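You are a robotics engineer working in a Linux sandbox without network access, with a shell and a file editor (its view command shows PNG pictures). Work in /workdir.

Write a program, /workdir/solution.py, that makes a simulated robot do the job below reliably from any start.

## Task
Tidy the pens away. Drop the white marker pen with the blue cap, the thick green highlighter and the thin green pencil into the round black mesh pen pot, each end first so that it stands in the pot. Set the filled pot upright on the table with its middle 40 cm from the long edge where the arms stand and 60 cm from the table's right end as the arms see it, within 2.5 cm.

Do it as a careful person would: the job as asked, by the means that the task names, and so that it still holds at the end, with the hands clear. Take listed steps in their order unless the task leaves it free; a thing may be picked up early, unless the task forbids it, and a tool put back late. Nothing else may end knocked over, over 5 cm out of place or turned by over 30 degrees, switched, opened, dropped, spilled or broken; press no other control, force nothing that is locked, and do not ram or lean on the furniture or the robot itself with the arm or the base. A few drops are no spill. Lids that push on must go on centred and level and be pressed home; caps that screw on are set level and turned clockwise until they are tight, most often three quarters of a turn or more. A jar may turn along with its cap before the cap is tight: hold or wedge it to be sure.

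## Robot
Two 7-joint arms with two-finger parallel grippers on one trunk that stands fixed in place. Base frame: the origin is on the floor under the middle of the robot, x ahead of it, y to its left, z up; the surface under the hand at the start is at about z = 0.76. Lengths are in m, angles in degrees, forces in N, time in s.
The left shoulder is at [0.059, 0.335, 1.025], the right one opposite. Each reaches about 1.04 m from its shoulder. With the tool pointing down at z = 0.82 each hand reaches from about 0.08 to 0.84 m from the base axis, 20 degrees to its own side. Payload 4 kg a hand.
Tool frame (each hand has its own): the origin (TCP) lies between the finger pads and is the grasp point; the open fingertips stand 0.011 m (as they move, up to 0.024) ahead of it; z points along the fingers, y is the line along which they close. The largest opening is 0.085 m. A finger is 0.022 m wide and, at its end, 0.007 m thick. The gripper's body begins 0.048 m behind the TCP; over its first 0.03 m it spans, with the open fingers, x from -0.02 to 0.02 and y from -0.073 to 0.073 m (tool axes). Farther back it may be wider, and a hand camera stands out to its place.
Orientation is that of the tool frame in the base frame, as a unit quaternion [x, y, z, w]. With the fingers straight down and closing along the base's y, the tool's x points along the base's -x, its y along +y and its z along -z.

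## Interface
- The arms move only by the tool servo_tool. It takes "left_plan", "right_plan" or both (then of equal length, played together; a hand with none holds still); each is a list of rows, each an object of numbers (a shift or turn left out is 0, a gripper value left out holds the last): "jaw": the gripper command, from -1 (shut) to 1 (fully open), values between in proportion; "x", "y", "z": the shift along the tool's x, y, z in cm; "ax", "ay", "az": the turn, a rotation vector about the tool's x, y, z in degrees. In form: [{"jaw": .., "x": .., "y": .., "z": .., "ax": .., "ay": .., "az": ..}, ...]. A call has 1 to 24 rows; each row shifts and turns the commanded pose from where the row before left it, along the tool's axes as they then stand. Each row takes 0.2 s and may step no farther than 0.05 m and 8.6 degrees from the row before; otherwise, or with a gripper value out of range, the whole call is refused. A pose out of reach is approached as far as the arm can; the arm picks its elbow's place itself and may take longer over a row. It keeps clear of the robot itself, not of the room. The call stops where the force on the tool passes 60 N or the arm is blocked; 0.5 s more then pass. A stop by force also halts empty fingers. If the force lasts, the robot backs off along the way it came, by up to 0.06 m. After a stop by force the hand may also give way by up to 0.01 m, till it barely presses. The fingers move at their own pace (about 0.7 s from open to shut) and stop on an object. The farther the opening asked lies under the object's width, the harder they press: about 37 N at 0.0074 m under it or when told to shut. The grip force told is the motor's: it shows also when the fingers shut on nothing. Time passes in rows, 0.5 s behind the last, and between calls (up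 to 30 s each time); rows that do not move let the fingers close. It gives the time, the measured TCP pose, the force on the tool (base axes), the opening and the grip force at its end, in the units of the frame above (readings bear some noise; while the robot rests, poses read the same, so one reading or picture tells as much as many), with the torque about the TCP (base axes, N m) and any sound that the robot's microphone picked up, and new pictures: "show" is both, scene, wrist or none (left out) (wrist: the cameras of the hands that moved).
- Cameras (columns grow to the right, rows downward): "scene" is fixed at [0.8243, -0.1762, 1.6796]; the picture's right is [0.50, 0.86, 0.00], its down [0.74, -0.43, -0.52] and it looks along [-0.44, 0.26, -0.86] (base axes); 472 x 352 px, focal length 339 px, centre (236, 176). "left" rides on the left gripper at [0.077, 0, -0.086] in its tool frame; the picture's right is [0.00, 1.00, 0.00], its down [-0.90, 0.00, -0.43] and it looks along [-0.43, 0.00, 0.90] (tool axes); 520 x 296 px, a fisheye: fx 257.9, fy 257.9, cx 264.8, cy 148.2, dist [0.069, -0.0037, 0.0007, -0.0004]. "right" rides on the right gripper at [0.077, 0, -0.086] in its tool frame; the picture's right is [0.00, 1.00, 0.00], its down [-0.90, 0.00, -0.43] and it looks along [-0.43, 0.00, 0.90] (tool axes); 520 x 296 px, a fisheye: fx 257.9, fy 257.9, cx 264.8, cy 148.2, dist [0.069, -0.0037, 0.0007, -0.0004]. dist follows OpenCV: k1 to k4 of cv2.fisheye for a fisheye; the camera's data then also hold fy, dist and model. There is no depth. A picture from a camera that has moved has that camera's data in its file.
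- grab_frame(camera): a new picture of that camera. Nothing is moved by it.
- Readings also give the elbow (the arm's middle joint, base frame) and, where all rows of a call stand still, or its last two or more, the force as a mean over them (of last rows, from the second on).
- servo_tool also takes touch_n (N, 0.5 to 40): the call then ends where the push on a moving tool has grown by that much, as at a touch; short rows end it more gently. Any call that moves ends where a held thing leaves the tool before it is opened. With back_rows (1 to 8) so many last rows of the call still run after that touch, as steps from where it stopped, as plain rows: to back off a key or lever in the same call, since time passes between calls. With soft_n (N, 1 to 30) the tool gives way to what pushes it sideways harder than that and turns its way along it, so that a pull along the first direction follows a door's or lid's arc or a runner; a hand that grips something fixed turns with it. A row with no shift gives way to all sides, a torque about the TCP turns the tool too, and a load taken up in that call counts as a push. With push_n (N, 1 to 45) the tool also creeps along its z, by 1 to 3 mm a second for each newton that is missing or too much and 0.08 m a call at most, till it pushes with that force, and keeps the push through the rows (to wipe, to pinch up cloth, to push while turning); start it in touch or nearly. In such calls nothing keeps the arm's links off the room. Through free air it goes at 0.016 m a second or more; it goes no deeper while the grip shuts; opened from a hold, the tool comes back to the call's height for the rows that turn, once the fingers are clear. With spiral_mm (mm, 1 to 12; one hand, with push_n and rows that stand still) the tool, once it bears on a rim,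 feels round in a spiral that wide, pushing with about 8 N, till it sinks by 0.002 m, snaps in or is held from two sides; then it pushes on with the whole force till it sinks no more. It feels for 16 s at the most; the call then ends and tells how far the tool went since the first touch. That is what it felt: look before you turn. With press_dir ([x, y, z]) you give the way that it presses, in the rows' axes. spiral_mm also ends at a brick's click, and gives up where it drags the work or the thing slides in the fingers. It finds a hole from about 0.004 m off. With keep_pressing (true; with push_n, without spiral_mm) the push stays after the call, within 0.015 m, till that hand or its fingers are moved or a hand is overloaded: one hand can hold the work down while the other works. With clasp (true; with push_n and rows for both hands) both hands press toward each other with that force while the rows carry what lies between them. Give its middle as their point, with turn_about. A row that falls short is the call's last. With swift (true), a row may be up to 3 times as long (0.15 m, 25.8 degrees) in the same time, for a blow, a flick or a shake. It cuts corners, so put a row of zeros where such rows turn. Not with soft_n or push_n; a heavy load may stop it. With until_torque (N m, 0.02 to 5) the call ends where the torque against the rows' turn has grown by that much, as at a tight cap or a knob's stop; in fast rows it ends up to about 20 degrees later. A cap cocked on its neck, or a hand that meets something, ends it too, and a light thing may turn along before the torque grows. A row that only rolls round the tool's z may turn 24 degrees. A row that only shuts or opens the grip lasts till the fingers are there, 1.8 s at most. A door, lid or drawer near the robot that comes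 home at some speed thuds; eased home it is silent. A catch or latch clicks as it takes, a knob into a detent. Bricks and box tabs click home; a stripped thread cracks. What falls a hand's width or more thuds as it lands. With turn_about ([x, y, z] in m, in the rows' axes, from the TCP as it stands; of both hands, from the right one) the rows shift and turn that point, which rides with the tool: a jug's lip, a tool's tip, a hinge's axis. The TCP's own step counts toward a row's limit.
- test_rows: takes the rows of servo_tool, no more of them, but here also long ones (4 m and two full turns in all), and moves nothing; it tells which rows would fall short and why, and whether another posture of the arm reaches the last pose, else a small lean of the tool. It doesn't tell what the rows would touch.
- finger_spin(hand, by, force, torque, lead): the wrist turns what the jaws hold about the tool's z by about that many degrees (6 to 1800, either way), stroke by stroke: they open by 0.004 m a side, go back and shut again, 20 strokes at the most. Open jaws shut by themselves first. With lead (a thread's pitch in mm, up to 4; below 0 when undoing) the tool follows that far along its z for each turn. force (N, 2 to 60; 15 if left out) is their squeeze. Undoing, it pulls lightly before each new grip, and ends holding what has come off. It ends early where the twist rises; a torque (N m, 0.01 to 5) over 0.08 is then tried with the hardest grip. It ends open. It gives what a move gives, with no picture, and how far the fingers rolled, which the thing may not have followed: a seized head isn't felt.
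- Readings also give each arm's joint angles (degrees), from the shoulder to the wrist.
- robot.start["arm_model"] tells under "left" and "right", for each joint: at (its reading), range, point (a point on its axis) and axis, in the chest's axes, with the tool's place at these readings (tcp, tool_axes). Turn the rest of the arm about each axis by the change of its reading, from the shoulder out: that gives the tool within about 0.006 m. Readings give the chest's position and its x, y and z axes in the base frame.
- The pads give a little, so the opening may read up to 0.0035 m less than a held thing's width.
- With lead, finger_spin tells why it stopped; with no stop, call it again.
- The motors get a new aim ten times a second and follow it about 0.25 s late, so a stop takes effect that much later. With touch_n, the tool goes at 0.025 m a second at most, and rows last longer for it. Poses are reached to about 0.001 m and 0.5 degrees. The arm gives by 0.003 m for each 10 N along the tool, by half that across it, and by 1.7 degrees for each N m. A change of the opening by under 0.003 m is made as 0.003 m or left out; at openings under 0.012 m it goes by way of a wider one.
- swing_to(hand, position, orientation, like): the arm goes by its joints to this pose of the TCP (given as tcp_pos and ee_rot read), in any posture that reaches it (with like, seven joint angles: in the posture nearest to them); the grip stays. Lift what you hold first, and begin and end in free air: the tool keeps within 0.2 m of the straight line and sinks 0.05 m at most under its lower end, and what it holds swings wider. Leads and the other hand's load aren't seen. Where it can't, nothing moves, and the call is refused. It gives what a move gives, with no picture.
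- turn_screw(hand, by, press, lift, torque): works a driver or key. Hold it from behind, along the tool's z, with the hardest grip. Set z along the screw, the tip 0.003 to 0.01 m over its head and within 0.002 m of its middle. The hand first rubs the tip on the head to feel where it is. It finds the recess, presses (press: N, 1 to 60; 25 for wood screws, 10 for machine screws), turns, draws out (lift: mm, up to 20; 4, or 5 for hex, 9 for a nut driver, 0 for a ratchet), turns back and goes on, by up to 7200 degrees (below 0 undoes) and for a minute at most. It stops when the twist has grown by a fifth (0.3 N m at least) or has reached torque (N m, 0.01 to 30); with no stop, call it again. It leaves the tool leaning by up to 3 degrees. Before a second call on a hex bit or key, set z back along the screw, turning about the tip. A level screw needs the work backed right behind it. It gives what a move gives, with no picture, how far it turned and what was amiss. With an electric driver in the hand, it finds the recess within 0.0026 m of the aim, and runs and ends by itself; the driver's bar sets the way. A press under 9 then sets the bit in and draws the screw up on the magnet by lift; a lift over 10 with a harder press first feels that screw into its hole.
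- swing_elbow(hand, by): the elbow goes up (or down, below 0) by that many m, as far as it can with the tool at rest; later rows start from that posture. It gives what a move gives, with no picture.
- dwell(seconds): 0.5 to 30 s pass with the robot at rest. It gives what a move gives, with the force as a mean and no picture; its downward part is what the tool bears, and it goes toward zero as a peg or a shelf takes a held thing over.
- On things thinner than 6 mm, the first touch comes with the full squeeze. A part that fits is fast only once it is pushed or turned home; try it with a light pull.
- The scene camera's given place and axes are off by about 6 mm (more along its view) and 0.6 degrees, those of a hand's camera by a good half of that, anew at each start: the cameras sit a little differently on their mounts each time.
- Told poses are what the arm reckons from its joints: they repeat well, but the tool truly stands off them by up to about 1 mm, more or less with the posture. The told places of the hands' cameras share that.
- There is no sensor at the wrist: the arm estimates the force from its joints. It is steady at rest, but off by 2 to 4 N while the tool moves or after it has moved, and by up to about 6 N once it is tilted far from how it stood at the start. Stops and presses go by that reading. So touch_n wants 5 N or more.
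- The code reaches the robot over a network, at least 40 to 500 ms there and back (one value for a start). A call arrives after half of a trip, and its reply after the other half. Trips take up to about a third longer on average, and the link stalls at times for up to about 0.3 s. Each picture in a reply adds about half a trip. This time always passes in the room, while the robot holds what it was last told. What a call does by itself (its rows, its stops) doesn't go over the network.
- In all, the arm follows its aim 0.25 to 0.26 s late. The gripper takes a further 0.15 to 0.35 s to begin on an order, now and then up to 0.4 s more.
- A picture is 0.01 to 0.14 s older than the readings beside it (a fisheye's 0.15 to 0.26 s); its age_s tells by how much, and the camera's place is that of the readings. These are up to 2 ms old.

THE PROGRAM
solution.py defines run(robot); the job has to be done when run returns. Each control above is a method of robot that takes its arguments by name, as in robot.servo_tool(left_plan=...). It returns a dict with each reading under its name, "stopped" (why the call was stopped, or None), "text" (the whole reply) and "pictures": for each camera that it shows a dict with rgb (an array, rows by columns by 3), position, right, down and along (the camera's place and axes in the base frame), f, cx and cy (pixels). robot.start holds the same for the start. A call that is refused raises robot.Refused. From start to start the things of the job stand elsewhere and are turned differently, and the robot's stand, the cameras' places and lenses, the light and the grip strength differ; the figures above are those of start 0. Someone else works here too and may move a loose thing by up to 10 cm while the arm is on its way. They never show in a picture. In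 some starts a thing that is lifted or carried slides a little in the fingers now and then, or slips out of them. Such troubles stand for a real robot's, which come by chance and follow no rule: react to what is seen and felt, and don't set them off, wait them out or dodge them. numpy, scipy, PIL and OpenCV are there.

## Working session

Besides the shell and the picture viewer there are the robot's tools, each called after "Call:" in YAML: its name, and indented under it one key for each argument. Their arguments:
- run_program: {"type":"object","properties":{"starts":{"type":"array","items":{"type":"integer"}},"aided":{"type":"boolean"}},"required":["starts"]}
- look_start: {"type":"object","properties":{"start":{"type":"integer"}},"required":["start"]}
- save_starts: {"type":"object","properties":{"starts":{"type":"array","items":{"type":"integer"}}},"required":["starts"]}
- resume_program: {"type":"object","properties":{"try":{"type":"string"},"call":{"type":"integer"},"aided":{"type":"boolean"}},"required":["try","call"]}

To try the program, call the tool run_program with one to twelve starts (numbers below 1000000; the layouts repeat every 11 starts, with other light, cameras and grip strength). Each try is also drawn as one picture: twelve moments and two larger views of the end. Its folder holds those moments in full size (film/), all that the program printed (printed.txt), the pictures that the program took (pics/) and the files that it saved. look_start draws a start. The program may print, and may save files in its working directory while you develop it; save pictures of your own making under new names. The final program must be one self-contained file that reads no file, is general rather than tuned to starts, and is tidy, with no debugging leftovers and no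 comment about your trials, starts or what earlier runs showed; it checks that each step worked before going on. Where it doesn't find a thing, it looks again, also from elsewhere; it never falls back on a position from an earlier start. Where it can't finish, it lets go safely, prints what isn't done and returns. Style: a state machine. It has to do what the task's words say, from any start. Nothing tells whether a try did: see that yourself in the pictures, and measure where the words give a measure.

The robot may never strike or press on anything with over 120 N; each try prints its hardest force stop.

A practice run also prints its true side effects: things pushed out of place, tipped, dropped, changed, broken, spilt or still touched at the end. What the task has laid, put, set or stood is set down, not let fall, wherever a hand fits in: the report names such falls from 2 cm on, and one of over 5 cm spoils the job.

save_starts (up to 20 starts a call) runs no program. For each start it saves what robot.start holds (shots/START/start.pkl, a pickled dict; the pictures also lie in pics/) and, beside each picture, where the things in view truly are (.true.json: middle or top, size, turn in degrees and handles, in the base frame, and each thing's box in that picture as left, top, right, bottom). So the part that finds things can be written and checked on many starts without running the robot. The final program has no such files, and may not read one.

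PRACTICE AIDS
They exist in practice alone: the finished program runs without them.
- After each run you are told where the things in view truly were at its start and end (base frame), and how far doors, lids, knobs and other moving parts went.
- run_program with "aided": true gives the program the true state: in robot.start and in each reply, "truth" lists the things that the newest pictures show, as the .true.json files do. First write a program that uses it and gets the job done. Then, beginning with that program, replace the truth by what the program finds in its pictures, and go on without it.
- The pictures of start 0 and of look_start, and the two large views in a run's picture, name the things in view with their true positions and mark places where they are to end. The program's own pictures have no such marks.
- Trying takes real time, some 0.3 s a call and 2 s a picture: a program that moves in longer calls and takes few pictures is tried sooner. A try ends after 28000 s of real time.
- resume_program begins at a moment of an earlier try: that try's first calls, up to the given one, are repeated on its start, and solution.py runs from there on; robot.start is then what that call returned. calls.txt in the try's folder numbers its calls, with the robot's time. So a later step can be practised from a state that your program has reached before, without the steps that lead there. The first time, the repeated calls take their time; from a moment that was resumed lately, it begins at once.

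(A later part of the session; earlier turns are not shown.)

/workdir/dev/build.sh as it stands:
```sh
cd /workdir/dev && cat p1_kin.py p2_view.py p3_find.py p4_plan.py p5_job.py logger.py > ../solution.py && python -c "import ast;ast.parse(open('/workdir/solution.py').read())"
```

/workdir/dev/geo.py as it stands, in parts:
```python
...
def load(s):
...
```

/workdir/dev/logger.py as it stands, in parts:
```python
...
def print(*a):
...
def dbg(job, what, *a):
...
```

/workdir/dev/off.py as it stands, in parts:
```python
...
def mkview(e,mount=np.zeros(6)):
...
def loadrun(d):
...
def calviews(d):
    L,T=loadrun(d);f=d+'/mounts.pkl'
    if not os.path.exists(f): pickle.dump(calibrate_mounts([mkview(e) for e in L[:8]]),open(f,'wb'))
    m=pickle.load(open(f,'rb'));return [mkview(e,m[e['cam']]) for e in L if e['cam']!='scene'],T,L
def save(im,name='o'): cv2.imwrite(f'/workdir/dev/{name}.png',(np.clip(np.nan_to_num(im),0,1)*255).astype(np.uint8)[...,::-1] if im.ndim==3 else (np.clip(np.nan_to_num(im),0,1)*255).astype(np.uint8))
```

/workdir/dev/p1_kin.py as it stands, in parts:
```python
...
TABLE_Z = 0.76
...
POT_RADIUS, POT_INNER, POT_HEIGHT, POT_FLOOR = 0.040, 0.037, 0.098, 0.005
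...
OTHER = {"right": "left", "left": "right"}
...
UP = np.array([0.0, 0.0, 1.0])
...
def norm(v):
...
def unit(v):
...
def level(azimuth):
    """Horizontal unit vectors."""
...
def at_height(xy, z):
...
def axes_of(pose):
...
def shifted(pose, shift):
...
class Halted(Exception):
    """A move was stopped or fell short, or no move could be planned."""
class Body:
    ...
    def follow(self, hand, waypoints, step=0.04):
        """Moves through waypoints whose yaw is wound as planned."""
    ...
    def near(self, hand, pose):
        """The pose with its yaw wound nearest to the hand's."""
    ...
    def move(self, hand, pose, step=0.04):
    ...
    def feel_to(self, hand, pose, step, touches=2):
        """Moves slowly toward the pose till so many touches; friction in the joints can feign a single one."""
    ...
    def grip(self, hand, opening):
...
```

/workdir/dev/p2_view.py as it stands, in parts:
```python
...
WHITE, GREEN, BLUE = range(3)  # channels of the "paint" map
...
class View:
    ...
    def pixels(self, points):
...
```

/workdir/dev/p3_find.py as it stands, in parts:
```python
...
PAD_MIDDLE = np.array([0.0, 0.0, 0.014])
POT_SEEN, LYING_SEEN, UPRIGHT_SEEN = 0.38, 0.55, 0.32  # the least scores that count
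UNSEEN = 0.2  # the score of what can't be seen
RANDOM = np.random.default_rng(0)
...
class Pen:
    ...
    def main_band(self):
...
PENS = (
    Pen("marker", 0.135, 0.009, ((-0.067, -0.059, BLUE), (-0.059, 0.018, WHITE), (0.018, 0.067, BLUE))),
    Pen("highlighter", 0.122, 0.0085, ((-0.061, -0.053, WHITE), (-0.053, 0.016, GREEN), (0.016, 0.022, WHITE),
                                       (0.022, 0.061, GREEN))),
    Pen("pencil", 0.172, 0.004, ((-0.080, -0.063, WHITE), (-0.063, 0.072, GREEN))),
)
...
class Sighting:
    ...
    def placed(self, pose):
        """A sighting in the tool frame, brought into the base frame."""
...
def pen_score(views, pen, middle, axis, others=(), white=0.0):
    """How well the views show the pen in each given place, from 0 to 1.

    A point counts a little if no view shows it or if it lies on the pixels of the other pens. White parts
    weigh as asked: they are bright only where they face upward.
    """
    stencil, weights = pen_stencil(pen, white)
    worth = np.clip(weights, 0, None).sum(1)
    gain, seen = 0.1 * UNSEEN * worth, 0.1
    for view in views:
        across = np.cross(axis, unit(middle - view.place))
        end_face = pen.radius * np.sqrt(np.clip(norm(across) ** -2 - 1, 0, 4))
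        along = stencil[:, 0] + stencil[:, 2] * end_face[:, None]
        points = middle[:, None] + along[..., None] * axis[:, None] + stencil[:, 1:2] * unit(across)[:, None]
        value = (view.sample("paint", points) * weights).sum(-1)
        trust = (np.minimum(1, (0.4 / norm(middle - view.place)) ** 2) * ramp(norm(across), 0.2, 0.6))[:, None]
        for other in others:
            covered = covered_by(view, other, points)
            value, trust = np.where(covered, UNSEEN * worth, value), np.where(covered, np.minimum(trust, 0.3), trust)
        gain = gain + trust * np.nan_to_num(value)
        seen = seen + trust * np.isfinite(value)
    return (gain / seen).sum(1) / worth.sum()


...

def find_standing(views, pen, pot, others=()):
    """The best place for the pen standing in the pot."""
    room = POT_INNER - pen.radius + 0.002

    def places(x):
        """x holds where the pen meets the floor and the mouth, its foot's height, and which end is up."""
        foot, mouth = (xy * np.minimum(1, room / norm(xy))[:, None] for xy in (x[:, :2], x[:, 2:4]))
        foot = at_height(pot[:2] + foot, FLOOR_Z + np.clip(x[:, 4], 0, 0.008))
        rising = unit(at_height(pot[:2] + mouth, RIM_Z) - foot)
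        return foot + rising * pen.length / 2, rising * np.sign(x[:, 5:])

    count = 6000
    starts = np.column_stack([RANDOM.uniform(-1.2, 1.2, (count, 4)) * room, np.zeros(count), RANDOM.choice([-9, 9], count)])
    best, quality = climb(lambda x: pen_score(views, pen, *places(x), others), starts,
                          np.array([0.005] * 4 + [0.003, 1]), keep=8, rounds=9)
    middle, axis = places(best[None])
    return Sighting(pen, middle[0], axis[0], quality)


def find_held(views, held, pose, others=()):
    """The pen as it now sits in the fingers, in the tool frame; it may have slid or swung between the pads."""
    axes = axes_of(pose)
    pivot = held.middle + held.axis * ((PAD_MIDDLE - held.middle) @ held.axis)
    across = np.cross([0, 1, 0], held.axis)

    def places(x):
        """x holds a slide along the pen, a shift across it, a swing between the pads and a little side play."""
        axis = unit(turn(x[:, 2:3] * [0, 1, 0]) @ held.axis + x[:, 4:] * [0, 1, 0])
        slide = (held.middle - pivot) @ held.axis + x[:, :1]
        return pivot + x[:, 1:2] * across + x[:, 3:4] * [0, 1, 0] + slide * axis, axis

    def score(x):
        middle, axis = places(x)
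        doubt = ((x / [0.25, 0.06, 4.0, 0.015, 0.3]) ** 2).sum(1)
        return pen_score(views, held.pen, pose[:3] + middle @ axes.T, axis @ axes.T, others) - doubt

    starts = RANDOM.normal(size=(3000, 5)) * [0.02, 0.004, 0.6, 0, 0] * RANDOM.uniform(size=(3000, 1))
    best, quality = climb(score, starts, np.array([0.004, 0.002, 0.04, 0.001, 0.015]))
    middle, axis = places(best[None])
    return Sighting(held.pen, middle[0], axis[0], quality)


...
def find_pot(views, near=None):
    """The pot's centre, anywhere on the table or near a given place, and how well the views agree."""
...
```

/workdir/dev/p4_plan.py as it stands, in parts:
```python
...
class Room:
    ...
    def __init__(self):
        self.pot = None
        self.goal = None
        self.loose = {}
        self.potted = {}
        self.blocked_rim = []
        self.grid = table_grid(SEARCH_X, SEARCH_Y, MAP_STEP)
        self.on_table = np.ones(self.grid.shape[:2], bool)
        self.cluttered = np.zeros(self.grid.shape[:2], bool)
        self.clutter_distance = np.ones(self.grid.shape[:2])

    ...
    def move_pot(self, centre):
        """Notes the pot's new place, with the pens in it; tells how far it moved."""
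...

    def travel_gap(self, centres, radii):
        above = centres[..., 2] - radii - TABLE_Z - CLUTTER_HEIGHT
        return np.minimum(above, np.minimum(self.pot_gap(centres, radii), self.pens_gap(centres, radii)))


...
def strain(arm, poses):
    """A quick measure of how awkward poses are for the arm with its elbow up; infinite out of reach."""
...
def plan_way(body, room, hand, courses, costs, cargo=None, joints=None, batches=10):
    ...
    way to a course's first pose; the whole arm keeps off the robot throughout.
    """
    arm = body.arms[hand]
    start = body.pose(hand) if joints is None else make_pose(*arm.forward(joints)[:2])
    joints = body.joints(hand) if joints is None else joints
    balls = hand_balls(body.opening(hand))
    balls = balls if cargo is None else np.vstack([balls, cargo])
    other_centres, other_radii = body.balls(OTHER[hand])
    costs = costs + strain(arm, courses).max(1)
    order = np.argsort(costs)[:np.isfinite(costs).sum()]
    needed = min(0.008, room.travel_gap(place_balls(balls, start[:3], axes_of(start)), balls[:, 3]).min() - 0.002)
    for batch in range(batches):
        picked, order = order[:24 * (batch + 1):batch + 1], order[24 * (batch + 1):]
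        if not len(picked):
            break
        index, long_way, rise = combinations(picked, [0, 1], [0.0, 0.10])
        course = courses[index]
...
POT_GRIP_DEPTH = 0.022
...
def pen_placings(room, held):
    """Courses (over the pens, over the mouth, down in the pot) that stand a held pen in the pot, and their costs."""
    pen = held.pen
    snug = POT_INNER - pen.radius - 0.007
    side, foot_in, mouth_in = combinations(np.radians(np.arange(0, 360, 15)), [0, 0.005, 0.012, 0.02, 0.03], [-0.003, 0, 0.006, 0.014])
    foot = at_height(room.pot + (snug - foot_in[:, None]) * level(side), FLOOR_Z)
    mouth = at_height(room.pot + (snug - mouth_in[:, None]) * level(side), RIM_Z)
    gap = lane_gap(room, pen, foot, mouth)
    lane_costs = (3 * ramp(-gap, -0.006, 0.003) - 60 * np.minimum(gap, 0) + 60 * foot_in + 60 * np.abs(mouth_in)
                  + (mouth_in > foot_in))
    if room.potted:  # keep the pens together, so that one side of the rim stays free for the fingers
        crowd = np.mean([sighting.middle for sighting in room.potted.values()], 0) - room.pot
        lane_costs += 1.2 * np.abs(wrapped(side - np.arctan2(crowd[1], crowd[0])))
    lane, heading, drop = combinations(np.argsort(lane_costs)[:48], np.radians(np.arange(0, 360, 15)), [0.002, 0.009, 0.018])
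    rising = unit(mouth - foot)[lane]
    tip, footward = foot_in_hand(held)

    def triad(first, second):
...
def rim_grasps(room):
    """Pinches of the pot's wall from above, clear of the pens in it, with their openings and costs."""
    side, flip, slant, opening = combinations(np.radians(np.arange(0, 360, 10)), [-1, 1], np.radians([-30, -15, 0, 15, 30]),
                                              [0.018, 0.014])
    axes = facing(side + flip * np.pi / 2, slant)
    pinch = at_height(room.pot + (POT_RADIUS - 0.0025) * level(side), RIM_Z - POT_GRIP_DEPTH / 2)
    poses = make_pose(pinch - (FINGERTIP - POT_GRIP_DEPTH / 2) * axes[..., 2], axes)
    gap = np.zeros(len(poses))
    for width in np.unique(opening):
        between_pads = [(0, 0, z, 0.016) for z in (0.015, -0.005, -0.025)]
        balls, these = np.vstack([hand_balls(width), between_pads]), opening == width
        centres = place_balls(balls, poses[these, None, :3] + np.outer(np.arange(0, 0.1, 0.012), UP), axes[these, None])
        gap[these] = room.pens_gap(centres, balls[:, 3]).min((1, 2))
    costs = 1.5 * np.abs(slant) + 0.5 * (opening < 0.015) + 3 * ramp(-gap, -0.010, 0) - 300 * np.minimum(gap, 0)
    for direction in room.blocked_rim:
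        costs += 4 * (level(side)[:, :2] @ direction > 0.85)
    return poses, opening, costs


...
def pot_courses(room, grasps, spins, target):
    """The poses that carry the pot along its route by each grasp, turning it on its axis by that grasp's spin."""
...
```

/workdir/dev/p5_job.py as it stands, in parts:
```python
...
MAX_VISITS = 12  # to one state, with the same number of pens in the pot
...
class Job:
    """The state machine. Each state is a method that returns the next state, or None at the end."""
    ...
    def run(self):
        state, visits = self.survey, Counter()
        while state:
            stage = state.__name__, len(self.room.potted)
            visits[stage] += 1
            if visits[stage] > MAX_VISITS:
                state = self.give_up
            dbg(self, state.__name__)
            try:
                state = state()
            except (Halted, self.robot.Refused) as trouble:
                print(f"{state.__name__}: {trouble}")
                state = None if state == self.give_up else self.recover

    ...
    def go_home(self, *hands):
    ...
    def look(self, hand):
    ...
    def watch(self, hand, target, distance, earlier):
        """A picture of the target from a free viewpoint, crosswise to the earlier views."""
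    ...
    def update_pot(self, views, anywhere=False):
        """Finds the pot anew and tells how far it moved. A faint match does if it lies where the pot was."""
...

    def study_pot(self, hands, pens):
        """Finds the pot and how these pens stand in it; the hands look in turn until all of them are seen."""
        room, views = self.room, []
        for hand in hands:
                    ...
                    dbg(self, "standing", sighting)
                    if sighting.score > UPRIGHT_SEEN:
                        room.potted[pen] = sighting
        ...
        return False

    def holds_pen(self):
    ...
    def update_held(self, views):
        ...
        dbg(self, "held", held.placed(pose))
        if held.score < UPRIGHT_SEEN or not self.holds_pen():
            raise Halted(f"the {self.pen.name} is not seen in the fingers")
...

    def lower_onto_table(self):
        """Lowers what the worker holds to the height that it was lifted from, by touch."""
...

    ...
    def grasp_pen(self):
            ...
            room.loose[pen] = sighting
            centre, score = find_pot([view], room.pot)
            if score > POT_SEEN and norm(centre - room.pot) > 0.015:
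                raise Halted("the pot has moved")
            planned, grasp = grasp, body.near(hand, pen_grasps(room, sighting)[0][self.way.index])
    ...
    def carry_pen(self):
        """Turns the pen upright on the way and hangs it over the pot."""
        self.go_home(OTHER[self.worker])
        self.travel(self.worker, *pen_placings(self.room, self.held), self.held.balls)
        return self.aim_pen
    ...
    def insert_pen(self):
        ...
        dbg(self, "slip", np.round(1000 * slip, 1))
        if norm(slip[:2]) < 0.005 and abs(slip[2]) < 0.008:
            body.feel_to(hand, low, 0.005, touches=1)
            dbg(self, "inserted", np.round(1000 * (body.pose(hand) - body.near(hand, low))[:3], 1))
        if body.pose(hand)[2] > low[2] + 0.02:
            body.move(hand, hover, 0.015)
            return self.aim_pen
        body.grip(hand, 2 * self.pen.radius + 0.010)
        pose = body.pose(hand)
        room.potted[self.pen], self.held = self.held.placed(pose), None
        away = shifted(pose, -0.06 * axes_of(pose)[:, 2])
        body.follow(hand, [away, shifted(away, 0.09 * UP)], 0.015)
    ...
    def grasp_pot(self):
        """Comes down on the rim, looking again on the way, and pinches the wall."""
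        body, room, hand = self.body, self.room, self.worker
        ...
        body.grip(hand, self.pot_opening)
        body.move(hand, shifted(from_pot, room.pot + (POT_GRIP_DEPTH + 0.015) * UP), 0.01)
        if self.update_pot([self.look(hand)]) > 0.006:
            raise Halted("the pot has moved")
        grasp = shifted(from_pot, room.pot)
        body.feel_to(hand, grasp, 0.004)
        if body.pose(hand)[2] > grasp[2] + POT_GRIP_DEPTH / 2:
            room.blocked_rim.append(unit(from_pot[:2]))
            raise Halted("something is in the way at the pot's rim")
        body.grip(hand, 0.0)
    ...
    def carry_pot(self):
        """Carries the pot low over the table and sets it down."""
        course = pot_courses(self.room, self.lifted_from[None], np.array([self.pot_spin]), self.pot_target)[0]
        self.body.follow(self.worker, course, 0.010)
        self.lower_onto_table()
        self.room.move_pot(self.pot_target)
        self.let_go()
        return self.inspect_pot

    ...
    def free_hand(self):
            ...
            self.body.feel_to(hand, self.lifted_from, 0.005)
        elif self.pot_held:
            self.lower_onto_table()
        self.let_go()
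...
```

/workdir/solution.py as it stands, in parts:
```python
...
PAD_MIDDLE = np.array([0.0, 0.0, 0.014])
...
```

View /workdir/dev/o.png

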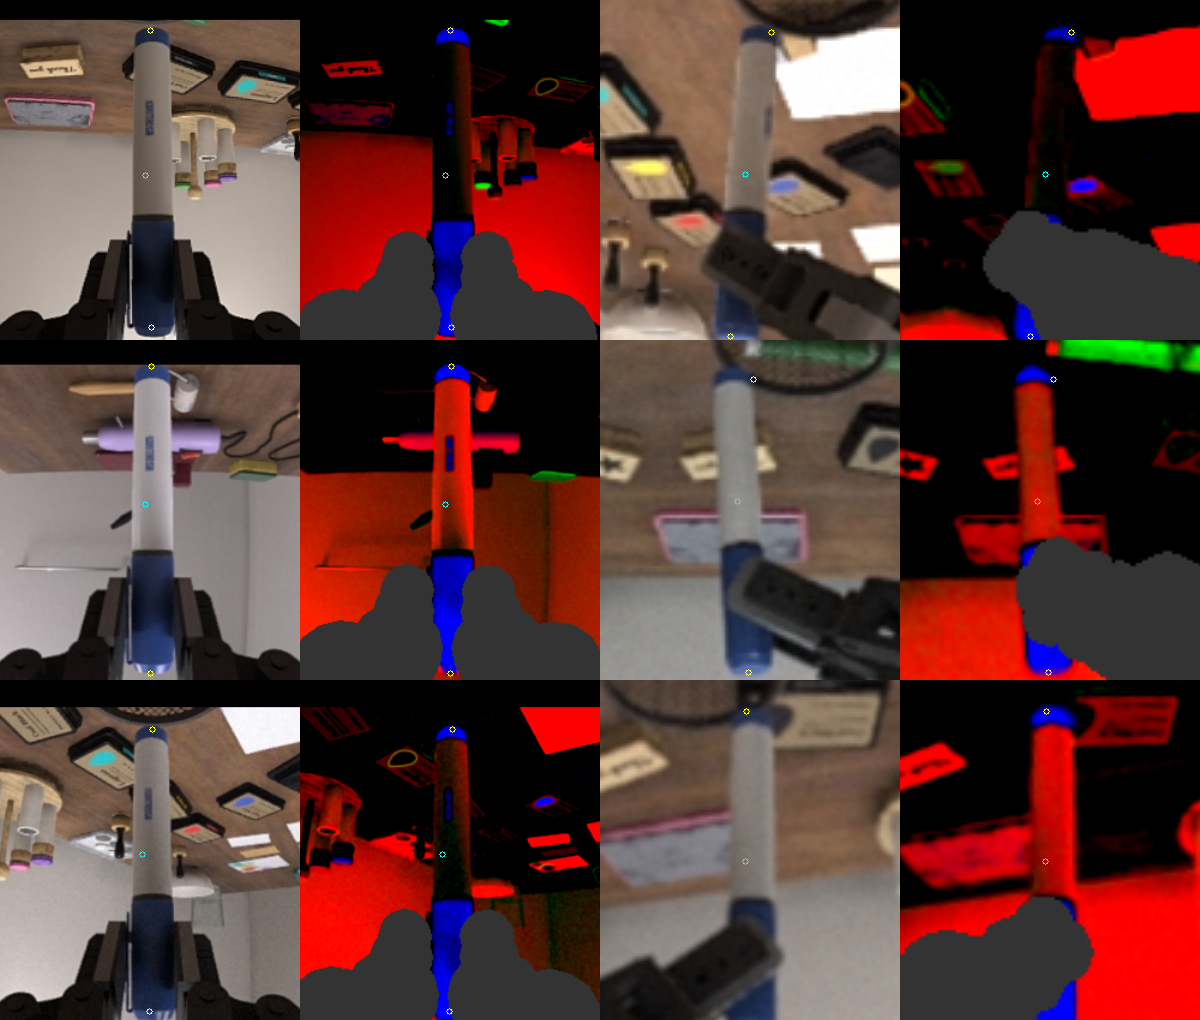

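```bash
cd /workdir/dev && cat t7.py c4.py | head -60; cp p3_find.py p3_old.txt; python - <<'E'
def sub(f,a,b,n=1):
    s=open(f).read();assert s.count(a)==n,(f,a,s.count(a));open(f,'w').write(s.replace(a,b))
sub('p3_find.py','''        points = middle[:, None] + along[..., None] * axis[:, None] + stencil[:, 1:2] * unit(across)[:, None]
''','''        points = (middle[:, None] + along[..., None] * axis[:, None] + stencil[:, 1:2] * unit(across)[:, None]
                  + bulge * unit(np.cross(axis, across))[:, None])
''')
sub('p3_find.py','''    worth = np.clip(weights, 0, None).sum(1)
''','''    worth = np.clip(weights, 0, None).sum(1)
    bulge = np.sqrt(np.clip(pen.radius ** 2 - stencil[:, 1:2] ** 2, 0, None)) * (stencil[:, 2:] == 0)  # toward the eye
''')
E
python t11.py "[0,0.15,0.3]"
```

```text
exec(open('off.py').read())
TN = {'marker': 'marker pen', 'highlighter': 'highlighter', 'pencil': 'pencil'}
cases=[]
for d in sorted(glob.glob(sys.argv[1])):
    views,T,L=calviews(d);groups=[]
    for i,e in enumerate(L):
        if e['tag'].startswith('inspect'):
            if groups and groups[-1][-1]==i-1: groups[-1].append(i)
            else: groups.append([i])
    for g in groups:
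        tr={}
        for i in g: tr.update(L[i]['truth'])
        vs=[views[i] for i in g[:3]];cases.append((d[-10:],g[0],vs,find_pot(vs,at_height(tr['pen pot']['centre'],TABLE_Z))[0],tr))
for cfg in sys.argv[2:]:
    exec(cfg);res={p.name:[] for p in PENS};out={p.name:[] for p in PENS};t0=time.time();bad=[]
    for d,i,vs,pot,tr in cases:
        found=[]
        for pen in PENS:
            s=find_standing(vs,pen,pot,found);t=tr.get(TN[pen.name])
            if t is not None and t['centre'][2]>0.8:
                found.append(s);e=1000*norm(s.middle-t['centre']);res[pen.name].append((s.score,e))
                if e>9 or s.score<0.4: bad.append('%s/%d %s %.2f %.0f'%(d,i,pen.name[:4],s.score,e))
            else: out[pen.name].append(s.score)
    print(cfg,'%.1fs/case'%((time.time()-t0)/len(cases)))
    for k,v in res.items():
        v=np.array(v);print('   %s n%d score min %.2f med %.2f | err med %.1f max %.0f | absent max %.2f'%(k,len(v),v[:,0].min(),np.median(v[:,0]),np.median(v[:,1]),v[:,1].max(),max(out[k]+[0])))
    print('   ',bad)
exec(open('off.py').read())
NM={'marker':'marker pen','highlighter':'highlighter','pencil':'pencil'}
for d in SURV:
    V,T,L=calviews(d);t0=time.time();out=[d[-7:]]
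    p,q=find_pot(V);out.append(f"pot {(p-T['pen pot']['centre'])[:2]*1000} {q:.2f}");t1=time.time()
    for pen in PENS:
        s=find_lying(V,pen);t=T[NM[pen.name]]
        out.append(f"| {(s.middle-t['centre'])[:2]*1000} {np.degrees(wrapped(np.arctan2(s.axis[1],s.axis[0])-np.radians(t['yaw']))):.1f} {s.score:.2f}")
    t2=time.time();top=np.array(T['craft table']['top'])
    for pt,o,span,true in (((0.42,-0.15,TABLE_Z),np.pi,0.9,top[0]-0.425),((0.50,-0.50,TABLE_Z),-np.pi/2,0.40,top[1]-0.9)):
        r=find_table_edge(V,np.array(pt),o,span);k=0 if o>0 else 1
        out.append('E None' if r is None else f"E {(r[0][k]-true)*1000:.1f} {np.degrees(r[1][1-k]):.1f}")
    print(*out,f't {t1-t0:.1f} {t2-t1:.1f} {time.time()-t2:.1f}')
0 marker 33 xy mean 2.1 p90 3.1 max 4.6 z 1.2+-1.3 score min 0.47 [('start7', 13), ('start11', 22)]
0 highlighter 32 xy mean 1.2 p90 2.8 max 3.9 z -0.5+-2.8 score min 0.66 [('start7', 23)]
0 pencil 30 xy mean 1.4 p90 2.2 max 2.9 z -0.1+-2.2 score min 0.60 []
0.15 marker 33 xy mean 2.0 p90 3.0 max 4.5 z 1.1+-1.3 score min 0.39 [('start16', 11), ('start16', 13)]
0.15 highlighter 32 xy mean 1.3 p90 2.9 max 3.8 z -0.1+-2.6 score min 0.66 [('start7', 21), ('start7', 23)]
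0.15 pencil 30 xy mean 1.4 p90 2.2 max 2.9 z -0.3+-2.2 score min 0.59 []
0.3 marker 33 xy mean 2.1 p90 3.1 max 3.6 z 1.1+-1.1 score min 0.33 [('start11', 22)]
0.3 highlighter 32 xy mean 1.3 p90 2.8 max 3.6 z -0.1+-2.6 score min 0.65 [('start7', 21)]
0.3 pencil 30 xy mean 1.5 p90 2.2 max 2.9 z -0.3+-2.2 score min 0.58 []
```

```bash
cd /workdir/dev && python t12.py "[('start13',13),('start7',13),('start11',22)]"; (python t7.py "/workdir/runs/01[12]*" "pass" > new.txt &  python t7.py "/workdir/runs/01[12]*" "exec(open('p3_old.txt').read().split('RANDOM = ')[0]); s_=open('p3_old.txt').read(); exec(s_[s_.index('def pen_score'):s_.index('def covered_by')])" > old.txt; wait); cat new.txt; tail -4 old.txt
```

```text
Shell command timed out.
Tool interaction exceeded 880.0 seconds.
```

View /workdir/dev/o.png

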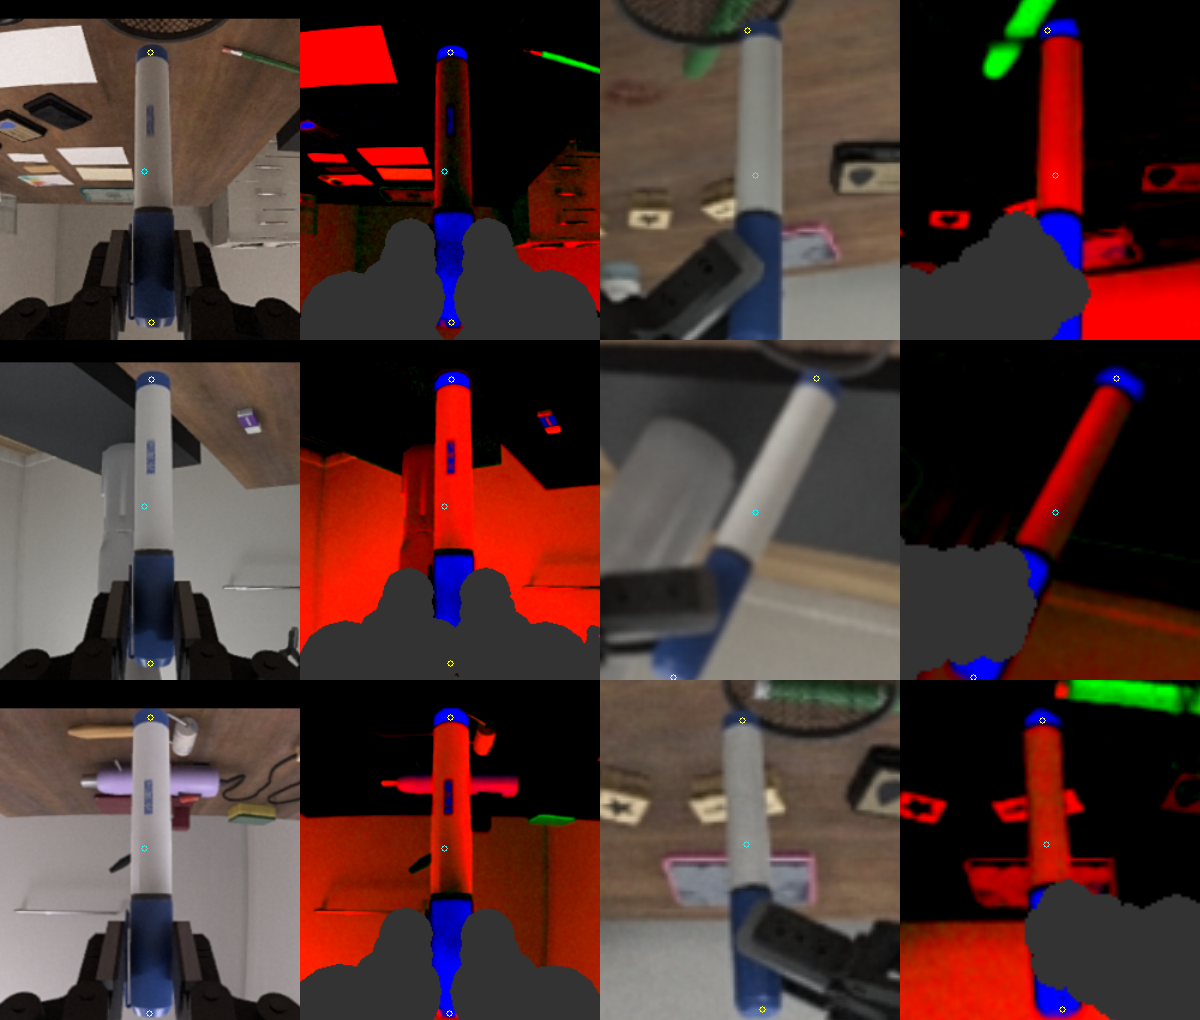

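```bash

```

```text
(no output)
```

```bash
pkill -f t7.py; free -m; cd /workdir/dev && cat > t7.py <<'E'
exec(open('off.py').read())
TN = {'marker': 'marker pen', 'highlighter': 'highlighter', 'pencil': 'pencil'}
new=pen_score;s_=open('p3_old.txt').read();exec(s_[s_.index('def pen_score'):s_.index('def covered_by')]);old=pen_score
cfgs=sys.argv[2:];res={c:({p.name:[] for p in PENS},{p.name:[] for p in PENS},[]) for c in cfgs}
for d in sorted(glob.glob(sys.argv[1])):
    L,T=loadrun(d);m=pickle.load(open(d+'/mounts.pkl','rb'));groups=[]
    for i,e in enumerate(L):
        if e['tag'].startswith('inspect'):
            if groups and groups[-1][-1]==i-1: groups[-1].append(i)
            else: groups.append([i])
    for g in groups[:3]+groups[3:][-1:]:
        tr={}
        for i in g: tr.update(L[i]['truth'])
        vs=[mkview(L[i],m[L[i]['cam']]) for i in g[:3]];pot=find_pot(vs,at_height(tr['pen pot']['centre'],TABLE_Z))[0]
        for c in cfgs:
            exec(c);found=[];r,out,bad=res[c]
            for pen in PENS:
                s=find_standing(vs,pen,pot,found);t=tr.get(TN[pen.name])
                if t is not None and t['centre'][2]>0.8:
                    found.append(s);e=1000*norm(s.middle-t['centre']);r[pen.name].append((s.score,e))
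                    if e>9 or s.score<0.4: bad.append('%s/%d %s %.2f %.0f'%(d[-10:],g[0],pen.name[:4],s.score,e))
                else: out[pen.name].append(s.score)
for c in cfgs:
    r,out,bad=res[c];print(c)
    for k,v in r.items():
        v=np.array(v);print('   %s n%d score min %.2f med %.2f | err med %.1f max %.0f | absent max %.2f'%(k,len(v),v[:,0].min(),np.median(v[:,0]),np.median(v[:,1]),v[:,1].max(),max(out[k]+[0])))
    print('   ',bad)
E
time timeout 500 python t7.py "/workdir/runs/01[12]*" "pen_score=old" "pen_score=new"
```

```text
               total        used        free      shared  buff/cache   available
Mem:            3984         283        3787          13          75        3701
Swap:              0           0           0
pen_score=old
   marker n44 score min 0.36 med 0.61 | err med 3.1 max 7 | absent max 0.00
   highlighter n30 score min 0.48 med 0.71 | err med 2.7 max 9 | absent max 0.23
   pencil n19 score min 0.29 med 0.67 | err med 2.2 max 14 | absent max 0.22
    ['011_start7/54 high 0.80 9', '011_start9/40 high 0.80 9', '12_start11/46 penc 0.60 14', '12_start12/46 mark 0.36 7', '12_start15/38 mark 0.36 5', '12_start16/35 penc 0.29 6', '012_start6/42 penc 0.67 12']
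pen_score=new
   marker n44 score min 0.35 med 0.70 | err med 3.0 max 10 | absent max 0.00
   highlighter n30 score min 0.52 med 0.69 | err med 3.6 max 9 | absent max 0.24
   pencil n19 score min 0.29 med 0.67 | err med 3.0 max 11 | absent max 0.22
    ['011_start9/35 mark 0.49 10', '12_start11/46 penc 0.62 11', '12_start12/46 mark 0.37 4', '12_start15/38 mark 0.35 9', '12_start16/35 penc 0.29 11', '012_start6/32 high 0.73 9']
real	2m27.280s
user	2m22.071s
sys	0m7.066s
```

```bash
cd /workdir/dev && cat > t13.py <<'E'
exec(open('off.py').read())
rows=[]
for d,i0 in eval(sys.argv[1]):
    d='/workdir/runs/'+d;L,T=loadrun(d);m=pickle.load(open(d+'/mounts.pkl','rb'))
    es=[e for e in L[i0:i0+3]];tr={}
    for e in es: tr.update(e['truth'])
    V=[mkview(e,m[e['cam']]) for e in es];pot=find_pot(V,at_height(tr['pen pot']['centre'],TABLE_Z))[0];F=[]
    for pen in PENS: F.append(find_standing(V,pen,pot,F))
    print(d,[round(s.score,2) for s in F],[e['tag'] for e in L[i0:i0+5]])
    row=[]
    for v,e in zip(V,es):
        for im in (np.array(e['pic']['rgb'])/255.,np.nan_to_num(v.maps['paint'],nan=0.2)):
            c=v.pixels(pot+0.08*UP);z=2.2
            M=np.array([[z,0,120-z*c[0]],[0,z,170-z*c[1]]]);p=cv2.warpAffine(im.astype(np.float32),M,(240,340))
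            for s,col in zip(F,[(0,1,1),(1,0,1),(1,1,0)]):
                for q in v.pixels(s.ends): cv2.circle(p,tuple((M@np.r_[q,1]).astype(int)),3,col,1)
            row.append(p)
    rows.append(np.hstack(row))
save(np.vstack(rows))
E
timeout 300 python t13.py "[('012_start16',35),('012_start15',38),('012_start12',46)]"
```

```text
/workdir/runs/012_start16 [0.47, 0.64, 0.28] ['inspect_pot r 246', 'inspect_pot l 251', 'inspect_pot r 254', 'grasp_pot r 272', 'grasp_pot r 277']
/workdir/runs/012_start15 [0.32, 0.61, 0.65] ['inspect_pot r 262', 'inspect_pot l 267', 'inspect_pot r 270', 'grasp_pot r 290', 'grasp_pot r 295']
/workdir/runs/012_start12 [0.37, 0.66, 0.75] ['inspect_pot l 365', 'inspect_pot r 369', 'inspect_pot l 374']
```

View /workdir/dev/o.png

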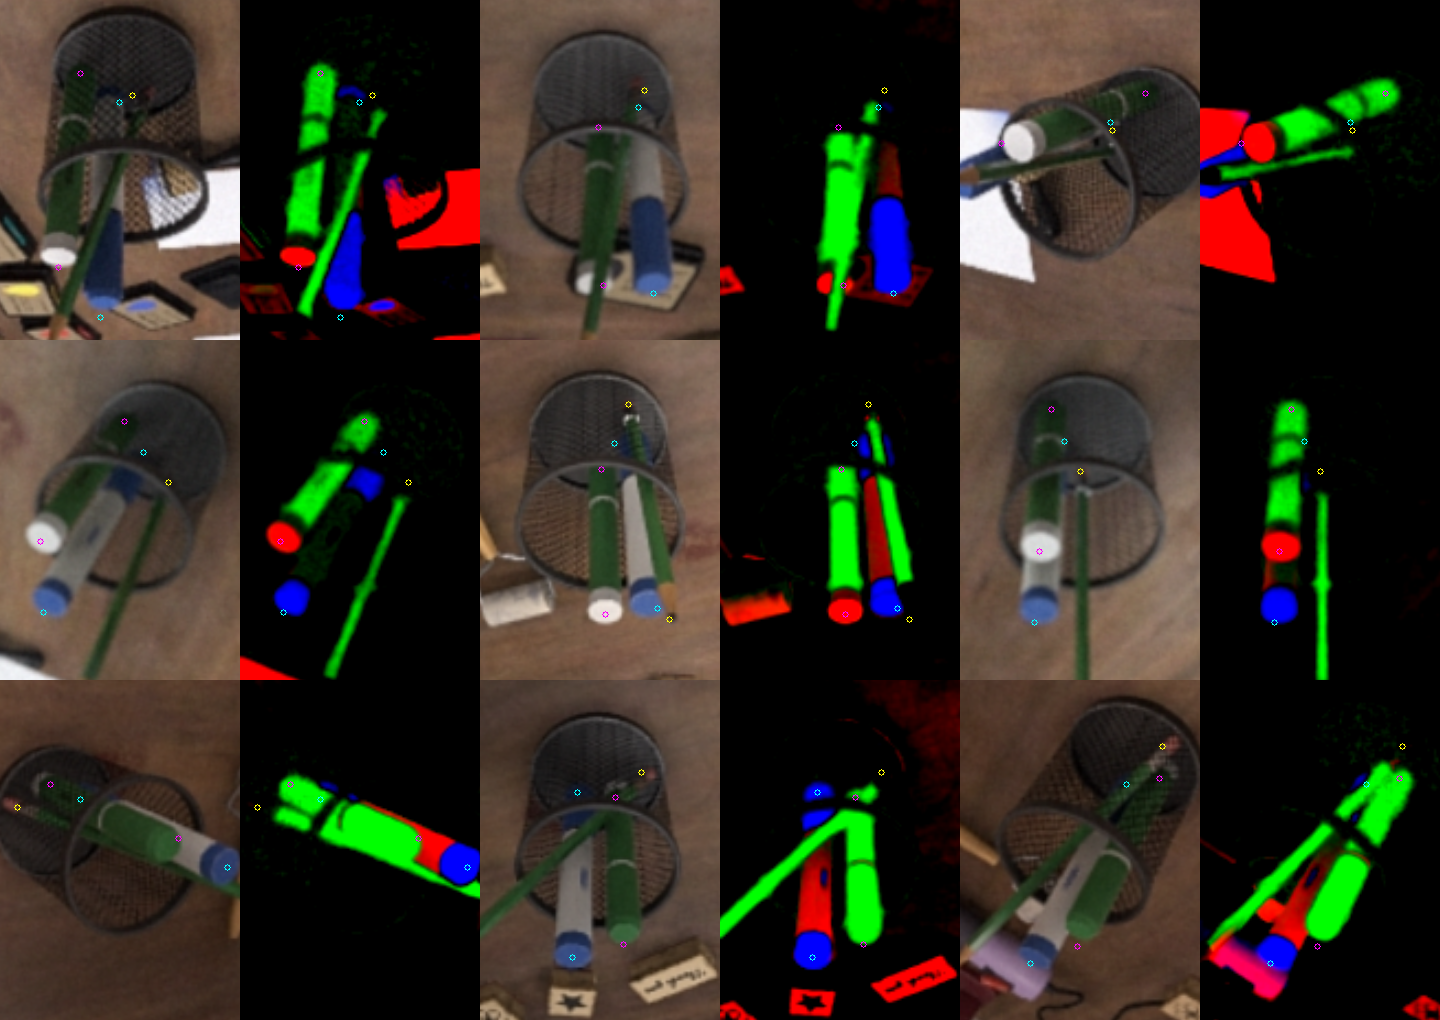

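```bash
cd /workdir/dev && cat > t14.py <<'E'
exec(open('off.py').read())
src=open('p3_find.py').read();src=src[src.index('def find_standing'):src.index('def find_held')]
for d,i0 in [('012_start16',35),('012_start15',38),('012_start12',46),('012_start11',46)]:
    d='/workdir/runs/'+d;L,T=loadrun(d);m=pickle.load(open(d+'/mounts.pkl','rb'))
    es=[e for e in L[i0:i0+3]];tr={}
    for e in es: tr.update(e['truth'])
    V=[mkview(e,m[e['cam']]) for e in es];pot=find_pot(V,at_height(tr['pen pot']['centre'],TABLE_Z))[0]
    print(d[-7:],1000*(pot-tr['pen pot']['centre'])[:2])
    for nm,s in (('base',src),('wide',src.replace('+ 0.002','+ 0.005')),('keep30',src.replace('keep=8, rounds=9','keep=30, rounds=14'))):
        exec(s);F=[];t0=time.time()
        for pen in PENS: F.append(find_standing(V,pen,pot,F))
        print('  ',nm,[round(s.score,2) for s in F],[round(1000*norm(s.middle-tr[n]['centre'])) for s,n in zip(F,('marker pen','highlighter','pencil'))],round(time.time()-t0,1))
E
timeout 400 python t14.py
```

```text
start16 [-0.6  0.9]
   base [0.47, 0.64, 0.28] [10, 6, 6] 1.9
   wide [0.48, 0.62, 0.39] [6, 4, 4] 1.9
   keep30 [0.49, 0.64, 0.36] [6, 6, 3] 4.6
start15 [0.7 0.9]
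   base [0.35, 0.65, 0.62] [10, 3, 1] 1.9
   wide [0.32, 0.62, 0.64] [8, 3, 2] 1.8
   keep30 [0.35, 0.65, 0.64] [9, 3, 3] 4.2
start12 [-0.1  0.8]
   base [0.37, 0.66, 0.74] [3, 5, 6] 1.7
   wide [0.37, 0.66, 0.75] [3, 5, 6] 1.7
   keep30 [0.37, 0.67, 0.74] [3, 5, 2] 4.1
start11 [0.6 0.2]
   base [0.72, 0.76, 0.61] [11, 4, 11] 1.8
   wide [0.72, 0.72, 0.61] [8, 3, 11] 1.8
   keep30 [0.73, 0.72, 0.63] [8, 3, 11] 4.1
```

```bash
cd /workdir/dev && cat > ed.py <<'E'
def sub(f,a,b,n=1):
    s=open(f).read();assert s.count(a)==n,(f,a,s.count(a));open(f,'w').write(s.replace(a,b))
E
python - <<'E'
exec(open('/workdir/dev/ed.py').read())
sub('p3_find.py','keep=8, rounds=9','keep=16, rounds=12')
sub('p3_find.py','room = POT_INNER - pen.radius + 0.002','room = POT_INNER - pen.radius + 0.003')
sub('p3_find.py','POT_SEEN, LYING_SEEN, UPRIGHT_SEEN = 0.38, 0.55, 0.32  # the least scores that count\n',
 'POT_SEEN, LYING_SEEN, HELD_SEEN = 0.38, 0.55, 0.32  # the least scores that count\nSTANDING_SEEN = {BLUE: 0.20, GREEN: 0.31}\n')
sub('p5_job.py','sighting.score > UPRIGHT_SEEN','sighting.score > STANDING_SEEN[pen.main_band[2]]')
sub('p5_job.py','held.score < UPRIGHT_SEEN','held.score < HELD_SEEN')
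# snags and variety
sub('p4_plan.py','        self.blocked_rim = []\n','''        self.snags = []  # where descents into the pot were stopped, from its centre
        self.variety = 0.0  # how much chance goes into choices, so that a new attempt differs from a failed one
''')
sub('p4_plan.py','''    def travel_gap(self''','''    def snag_cost(self, points, reach):
        return sum(4.0 * (norm((points - self.pot - snag)[..., :2]) < reach) for snag in self.snags)

    def travel_gap(self''')
sub('p4_plan.py','''    for direction in room.blocked_rim:
        costs += 4 * (level(side)[:, :2] @ direction > 0.85)
    return poses, opening, costs
''','''    return poses, opening, costs + room.snag_cost(pinch, 0.022)
''')
sub('p4_plan.py','''                  + (mouth_in > foot_in))''','''                  + (mouth_in > foot_in) + room.snag_cost(mouth, 0.012))''')
sub('p4_plan.py','costs = costs + strain(arm, courses).max(1)','costs = costs + strain(arm, courses).max(1) + RANDOM.uniform(0, room.variety, len(costs))')
sub('p5_job.py','''            if visits[stage] > MAX_VISITS:
''','''            self.room.variety = min(1.5, 0.3 * (visits[stage] - 1))
            if visits[stage] > MAX_VISITS:
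''')
sub('p5_job.py','''    def study_pot(self''','''    def pot_seen_elsewhere(self, view):
        centre, score = find_pot([view], self.room.pot)
        dbg(self, "glance", round(score, 2), round(1000 * norm(centre - self.room.pot), 1))
        return score > POT_SEEN and norm(centre - self.room.pot) > 0.015

    def study_pot(self''')
sub('p5_job.py','''            centre, score = find_pot([view], room.pot)
            if score > POT_SEEN and norm(centre - room.pot) > 0.015:
''','''            if self.pot_seen_elsewhere(view):
''')
sub('p5_job.py','''        if norm(slip[:2]) < 0.005 and abs(slip[2]) < 0.008:
            body.feel_to(hand, low, 0.005, touches=1)
            dbg(self, "inserted", np.round(1000 * (body.pose(hand) - body.near(hand, low))[:3], 1))
        if body.pose(hand)[2] > low[2] + 0.02:
            body.move(hand, hover, 0.015)
            return self.aim_pen
        body.grip(hand, 2 * self.pen.radius + 0.010)
        pose = body.pose(hand)
        room.potted[self.pen], self.held = self.held.placed(pose), None
''','''        if norm(slip[:2]) > 0.005 or abs(slip[2]) > 0.008:
            body.move(hand, hover, 0.015)
            return self.aim_pen
        body.feel_to(hand, low, 0.005, touches=1)
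        dbg(self, "inserted", np.round(1000 * (body.pose(hand) - body.near(hand, low))[:3], 1))
        if body.pose(hand)[2] > low[2] + 0.02 or self.pot_seen_elsewhere(self.look(OTHER[hand])):
            print(f"The {self.pen.name} did not get down into the pot.")
            room.snags.append(aim)
            body.follow(hand, [body.near(hand, high), body.near(hand, hover)], 0.010)
            return self.aim_pen
        body.grip(hand, 2 * self.pen.radius + 0.010)
        pose = body.pose(hand)
        room.potted[self.pen], room.snags, self.held = self.held.placed(pose), [], None
''')
sub('p5_job.py','''        """Comes down on the rim, looking again on the way, and pinches the wall."""''','''        """Comes down on the rim, checks the aim with the other hand's camera, and pinches the wall."""''')
sub('p5_job.py','''        body.move(hand, shifted(from_pot, room.pot + (POT_GRIP_DEPTH + 0.015) * UP), 0.01)
        if self.update_pot([self.look(hand)]) > 0.006:
            raise Halted("the pot has moved")
        grasp = shifted(from_pot, room.pot)
        body.feel_to(hand, grasp, 0.004)
        if body.pose(hand)[2] > grasp[2] + POT_GRIP_DEPTH / 2:
            room.blocked_rim.append(unit(from_pot[:2]))
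''','''        body.feel_to(hand, shifted(from_pot, room.pot + (POT_GRIP_DEPTH + 0.015) * UP), 0.005)
        aside = self.watch(OTHER[hand], room.pot + 0.05 * UP, 0.32, [])
        if self.update_pot([aside, self.look(hand)]) > 0.006:
            raise Halted("the pot has moved")
        grasp = shifted(from_pot, room.pot)
        body.feel_to(hand, grasp, 0.004)
        if body.pose(hand)[2] > grasp[2] + POT_GRIP_DEPTH / 2:
            room.snags.append(from_pot[:3] + POT_GRIP_DEPTH / 2 * axes_of(grasp)[:, 2])
''')
sub('p5_job.py','''        course = pot_courses(self.room, self.lifted_from[None]''','''        self.go_home(OTHER[self.worker])
        course = pot_courses(self.room, self.lifted_from[None]''')
sub('p5_job.py','''        self.room.move_pot(self.pot_target)
''','''        self.room.move_pot(self.pot_target)
        self.room.snags = []
''')
E
bash build.sh; sed -n '/def grasp_pot/,/def recover/p' p5_job.py
```

```text
    def grasp_pot(self):
        """Comes down on the rim, checks the aim with the other hand's camera, and pinches the wall."""
        body, room, hand = self.body, self.room, self.worker
        from_pot = shifted(self.way.course[1], -room.pot)
        if self.update_pot([self.look(hand)]) > 0.006:
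            print("The pot has moved.")
            return self.inspect_pot
        body.grip(hand, self.pot_opening)
        body.feel_to(hand, shifted(from_pot, room.pot + (POT_GRIP_DEPTH + 0.015) * UP), 0.005)
        aside = self.watch(OTHER[hand], room.pot + 0.05 * UP, 0.32, [])
        if self.update_pot([aside, self.look(hand)]) > 0.006:
            raise Halted("the pot has moved")
        grasp = shifted(from_pot, room.pot)
        body.feel_to(hand, grasp, 0.004)
        if body.pose(hand)[2] > grasp[2] + POT_GRIP_DEPTH / 2:
            room.snags.append(from_pot[:3] + POT_GRIP_DEPTH / 2 * axes_of(grasp)[:, 2])
            raise Halted("something is in the way at the pot's rim")
        body.grip(hand, 0.0)
        dbg(self, "grip", body.opening(hand), body.now[f"{hand}_contact_force"])
        self.pot_held, self.lifted_from = True, body.pose(hand)
        if not 0.001 < body.opening(hand) < 0.012:
            raise Halted("the fingers missed the pot's wall")
        return self.carry_pot

    def carry_pot(self):
        """Carries the pot low over the table and sets it down."""
        self.go_home(OTHER[self.worker])
        course = pot_courses(self.room, self.lifted_from[None], np.array([self.pot_spin]), self.pot_target)[0]
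        self.body.follow(self.worker, course, 0.010)
        self.lower_onto_table()
        self.room.move_pot(self.pot_target)
        self.room.snags = []
        self.let_go()
        return self.inspect_pot

    # ------------------------------------------------------------ states: trouble

    def recover(self):
```

```bash
cd /workdir/dev && python - <<'E'
exec(open('/workdir/dev/ed.py').read())
sub('p5_job.py','''        body.feel_to(hand, shifted(from_pot, room.pot + (POT_GRIP_DEPTH + 0.015) * UP), 0.005)
''','''        self.descend_to_rim(from_pot, POT_GRIP_DEPTH + 0.015)
''')
sub('p5_job.py','''        grasp = shifted(from_pot, room.pot)
        body.feel_to(hand, grasp, 0.004)
        if body.pose(hand)[2] > grasp[2] + POT_GRIP_DEPTH / 2:
            room.snags.append(from_pot[:3] + POT_GRIP_DEPTH / 2 * axes_of(grasp)[:, 2])
            raise Halted("something is in the way at the pot's rim")
''','''        self.descend_to_rim(from_pot, 0.0)
''')
sub('p5_job.py','''    def lower_onto_table(self):''','''    def descend_to_rim(self, from_pot, height):
        """Feels its way down to so high above a grasp that is given from the pot's centre."""
        pose = shifted(from_pot, self.room.pot + height * UP)
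        self.body.feel_to(self.worker, pose, 0.005)
        if self.body.pose(self.worker)[2] > pose[2] + POT_GRIP_DEPTH / 2:
            self.room.snags.append(from_pot[:3] + axes_of(pose) @ PAD_MIDDLE)
            raise Halted("something is in the way at the pot's rim")

    def lower_onto_table(self):''')
sub('p5_job.py','        elif self.pot_held:\n','        elif self.holds_pen() or self.pot_held:\n')
E
cat > inject.py <<'E'

_n = Counter()
_uh = Job.update_held
def _update_held(self, views):
    _n['h'] += 1
    if _n['h'] <= 2: raise Halted('injected')
    return _uh(self, views)
Job.update_held = _update_held
_pg = pen_grasps
def pen_grasps(room, s):
    g, c, e = _pg(room, s)
    if s.pen.name == 'highlighter':
        _n['g'] += 1
        if _n['g'] == 1: c = c + np.inf
    return g, c, e
E
bash build.sh; cat inject.py >> ../solution.py
```

```text
(no output)
```

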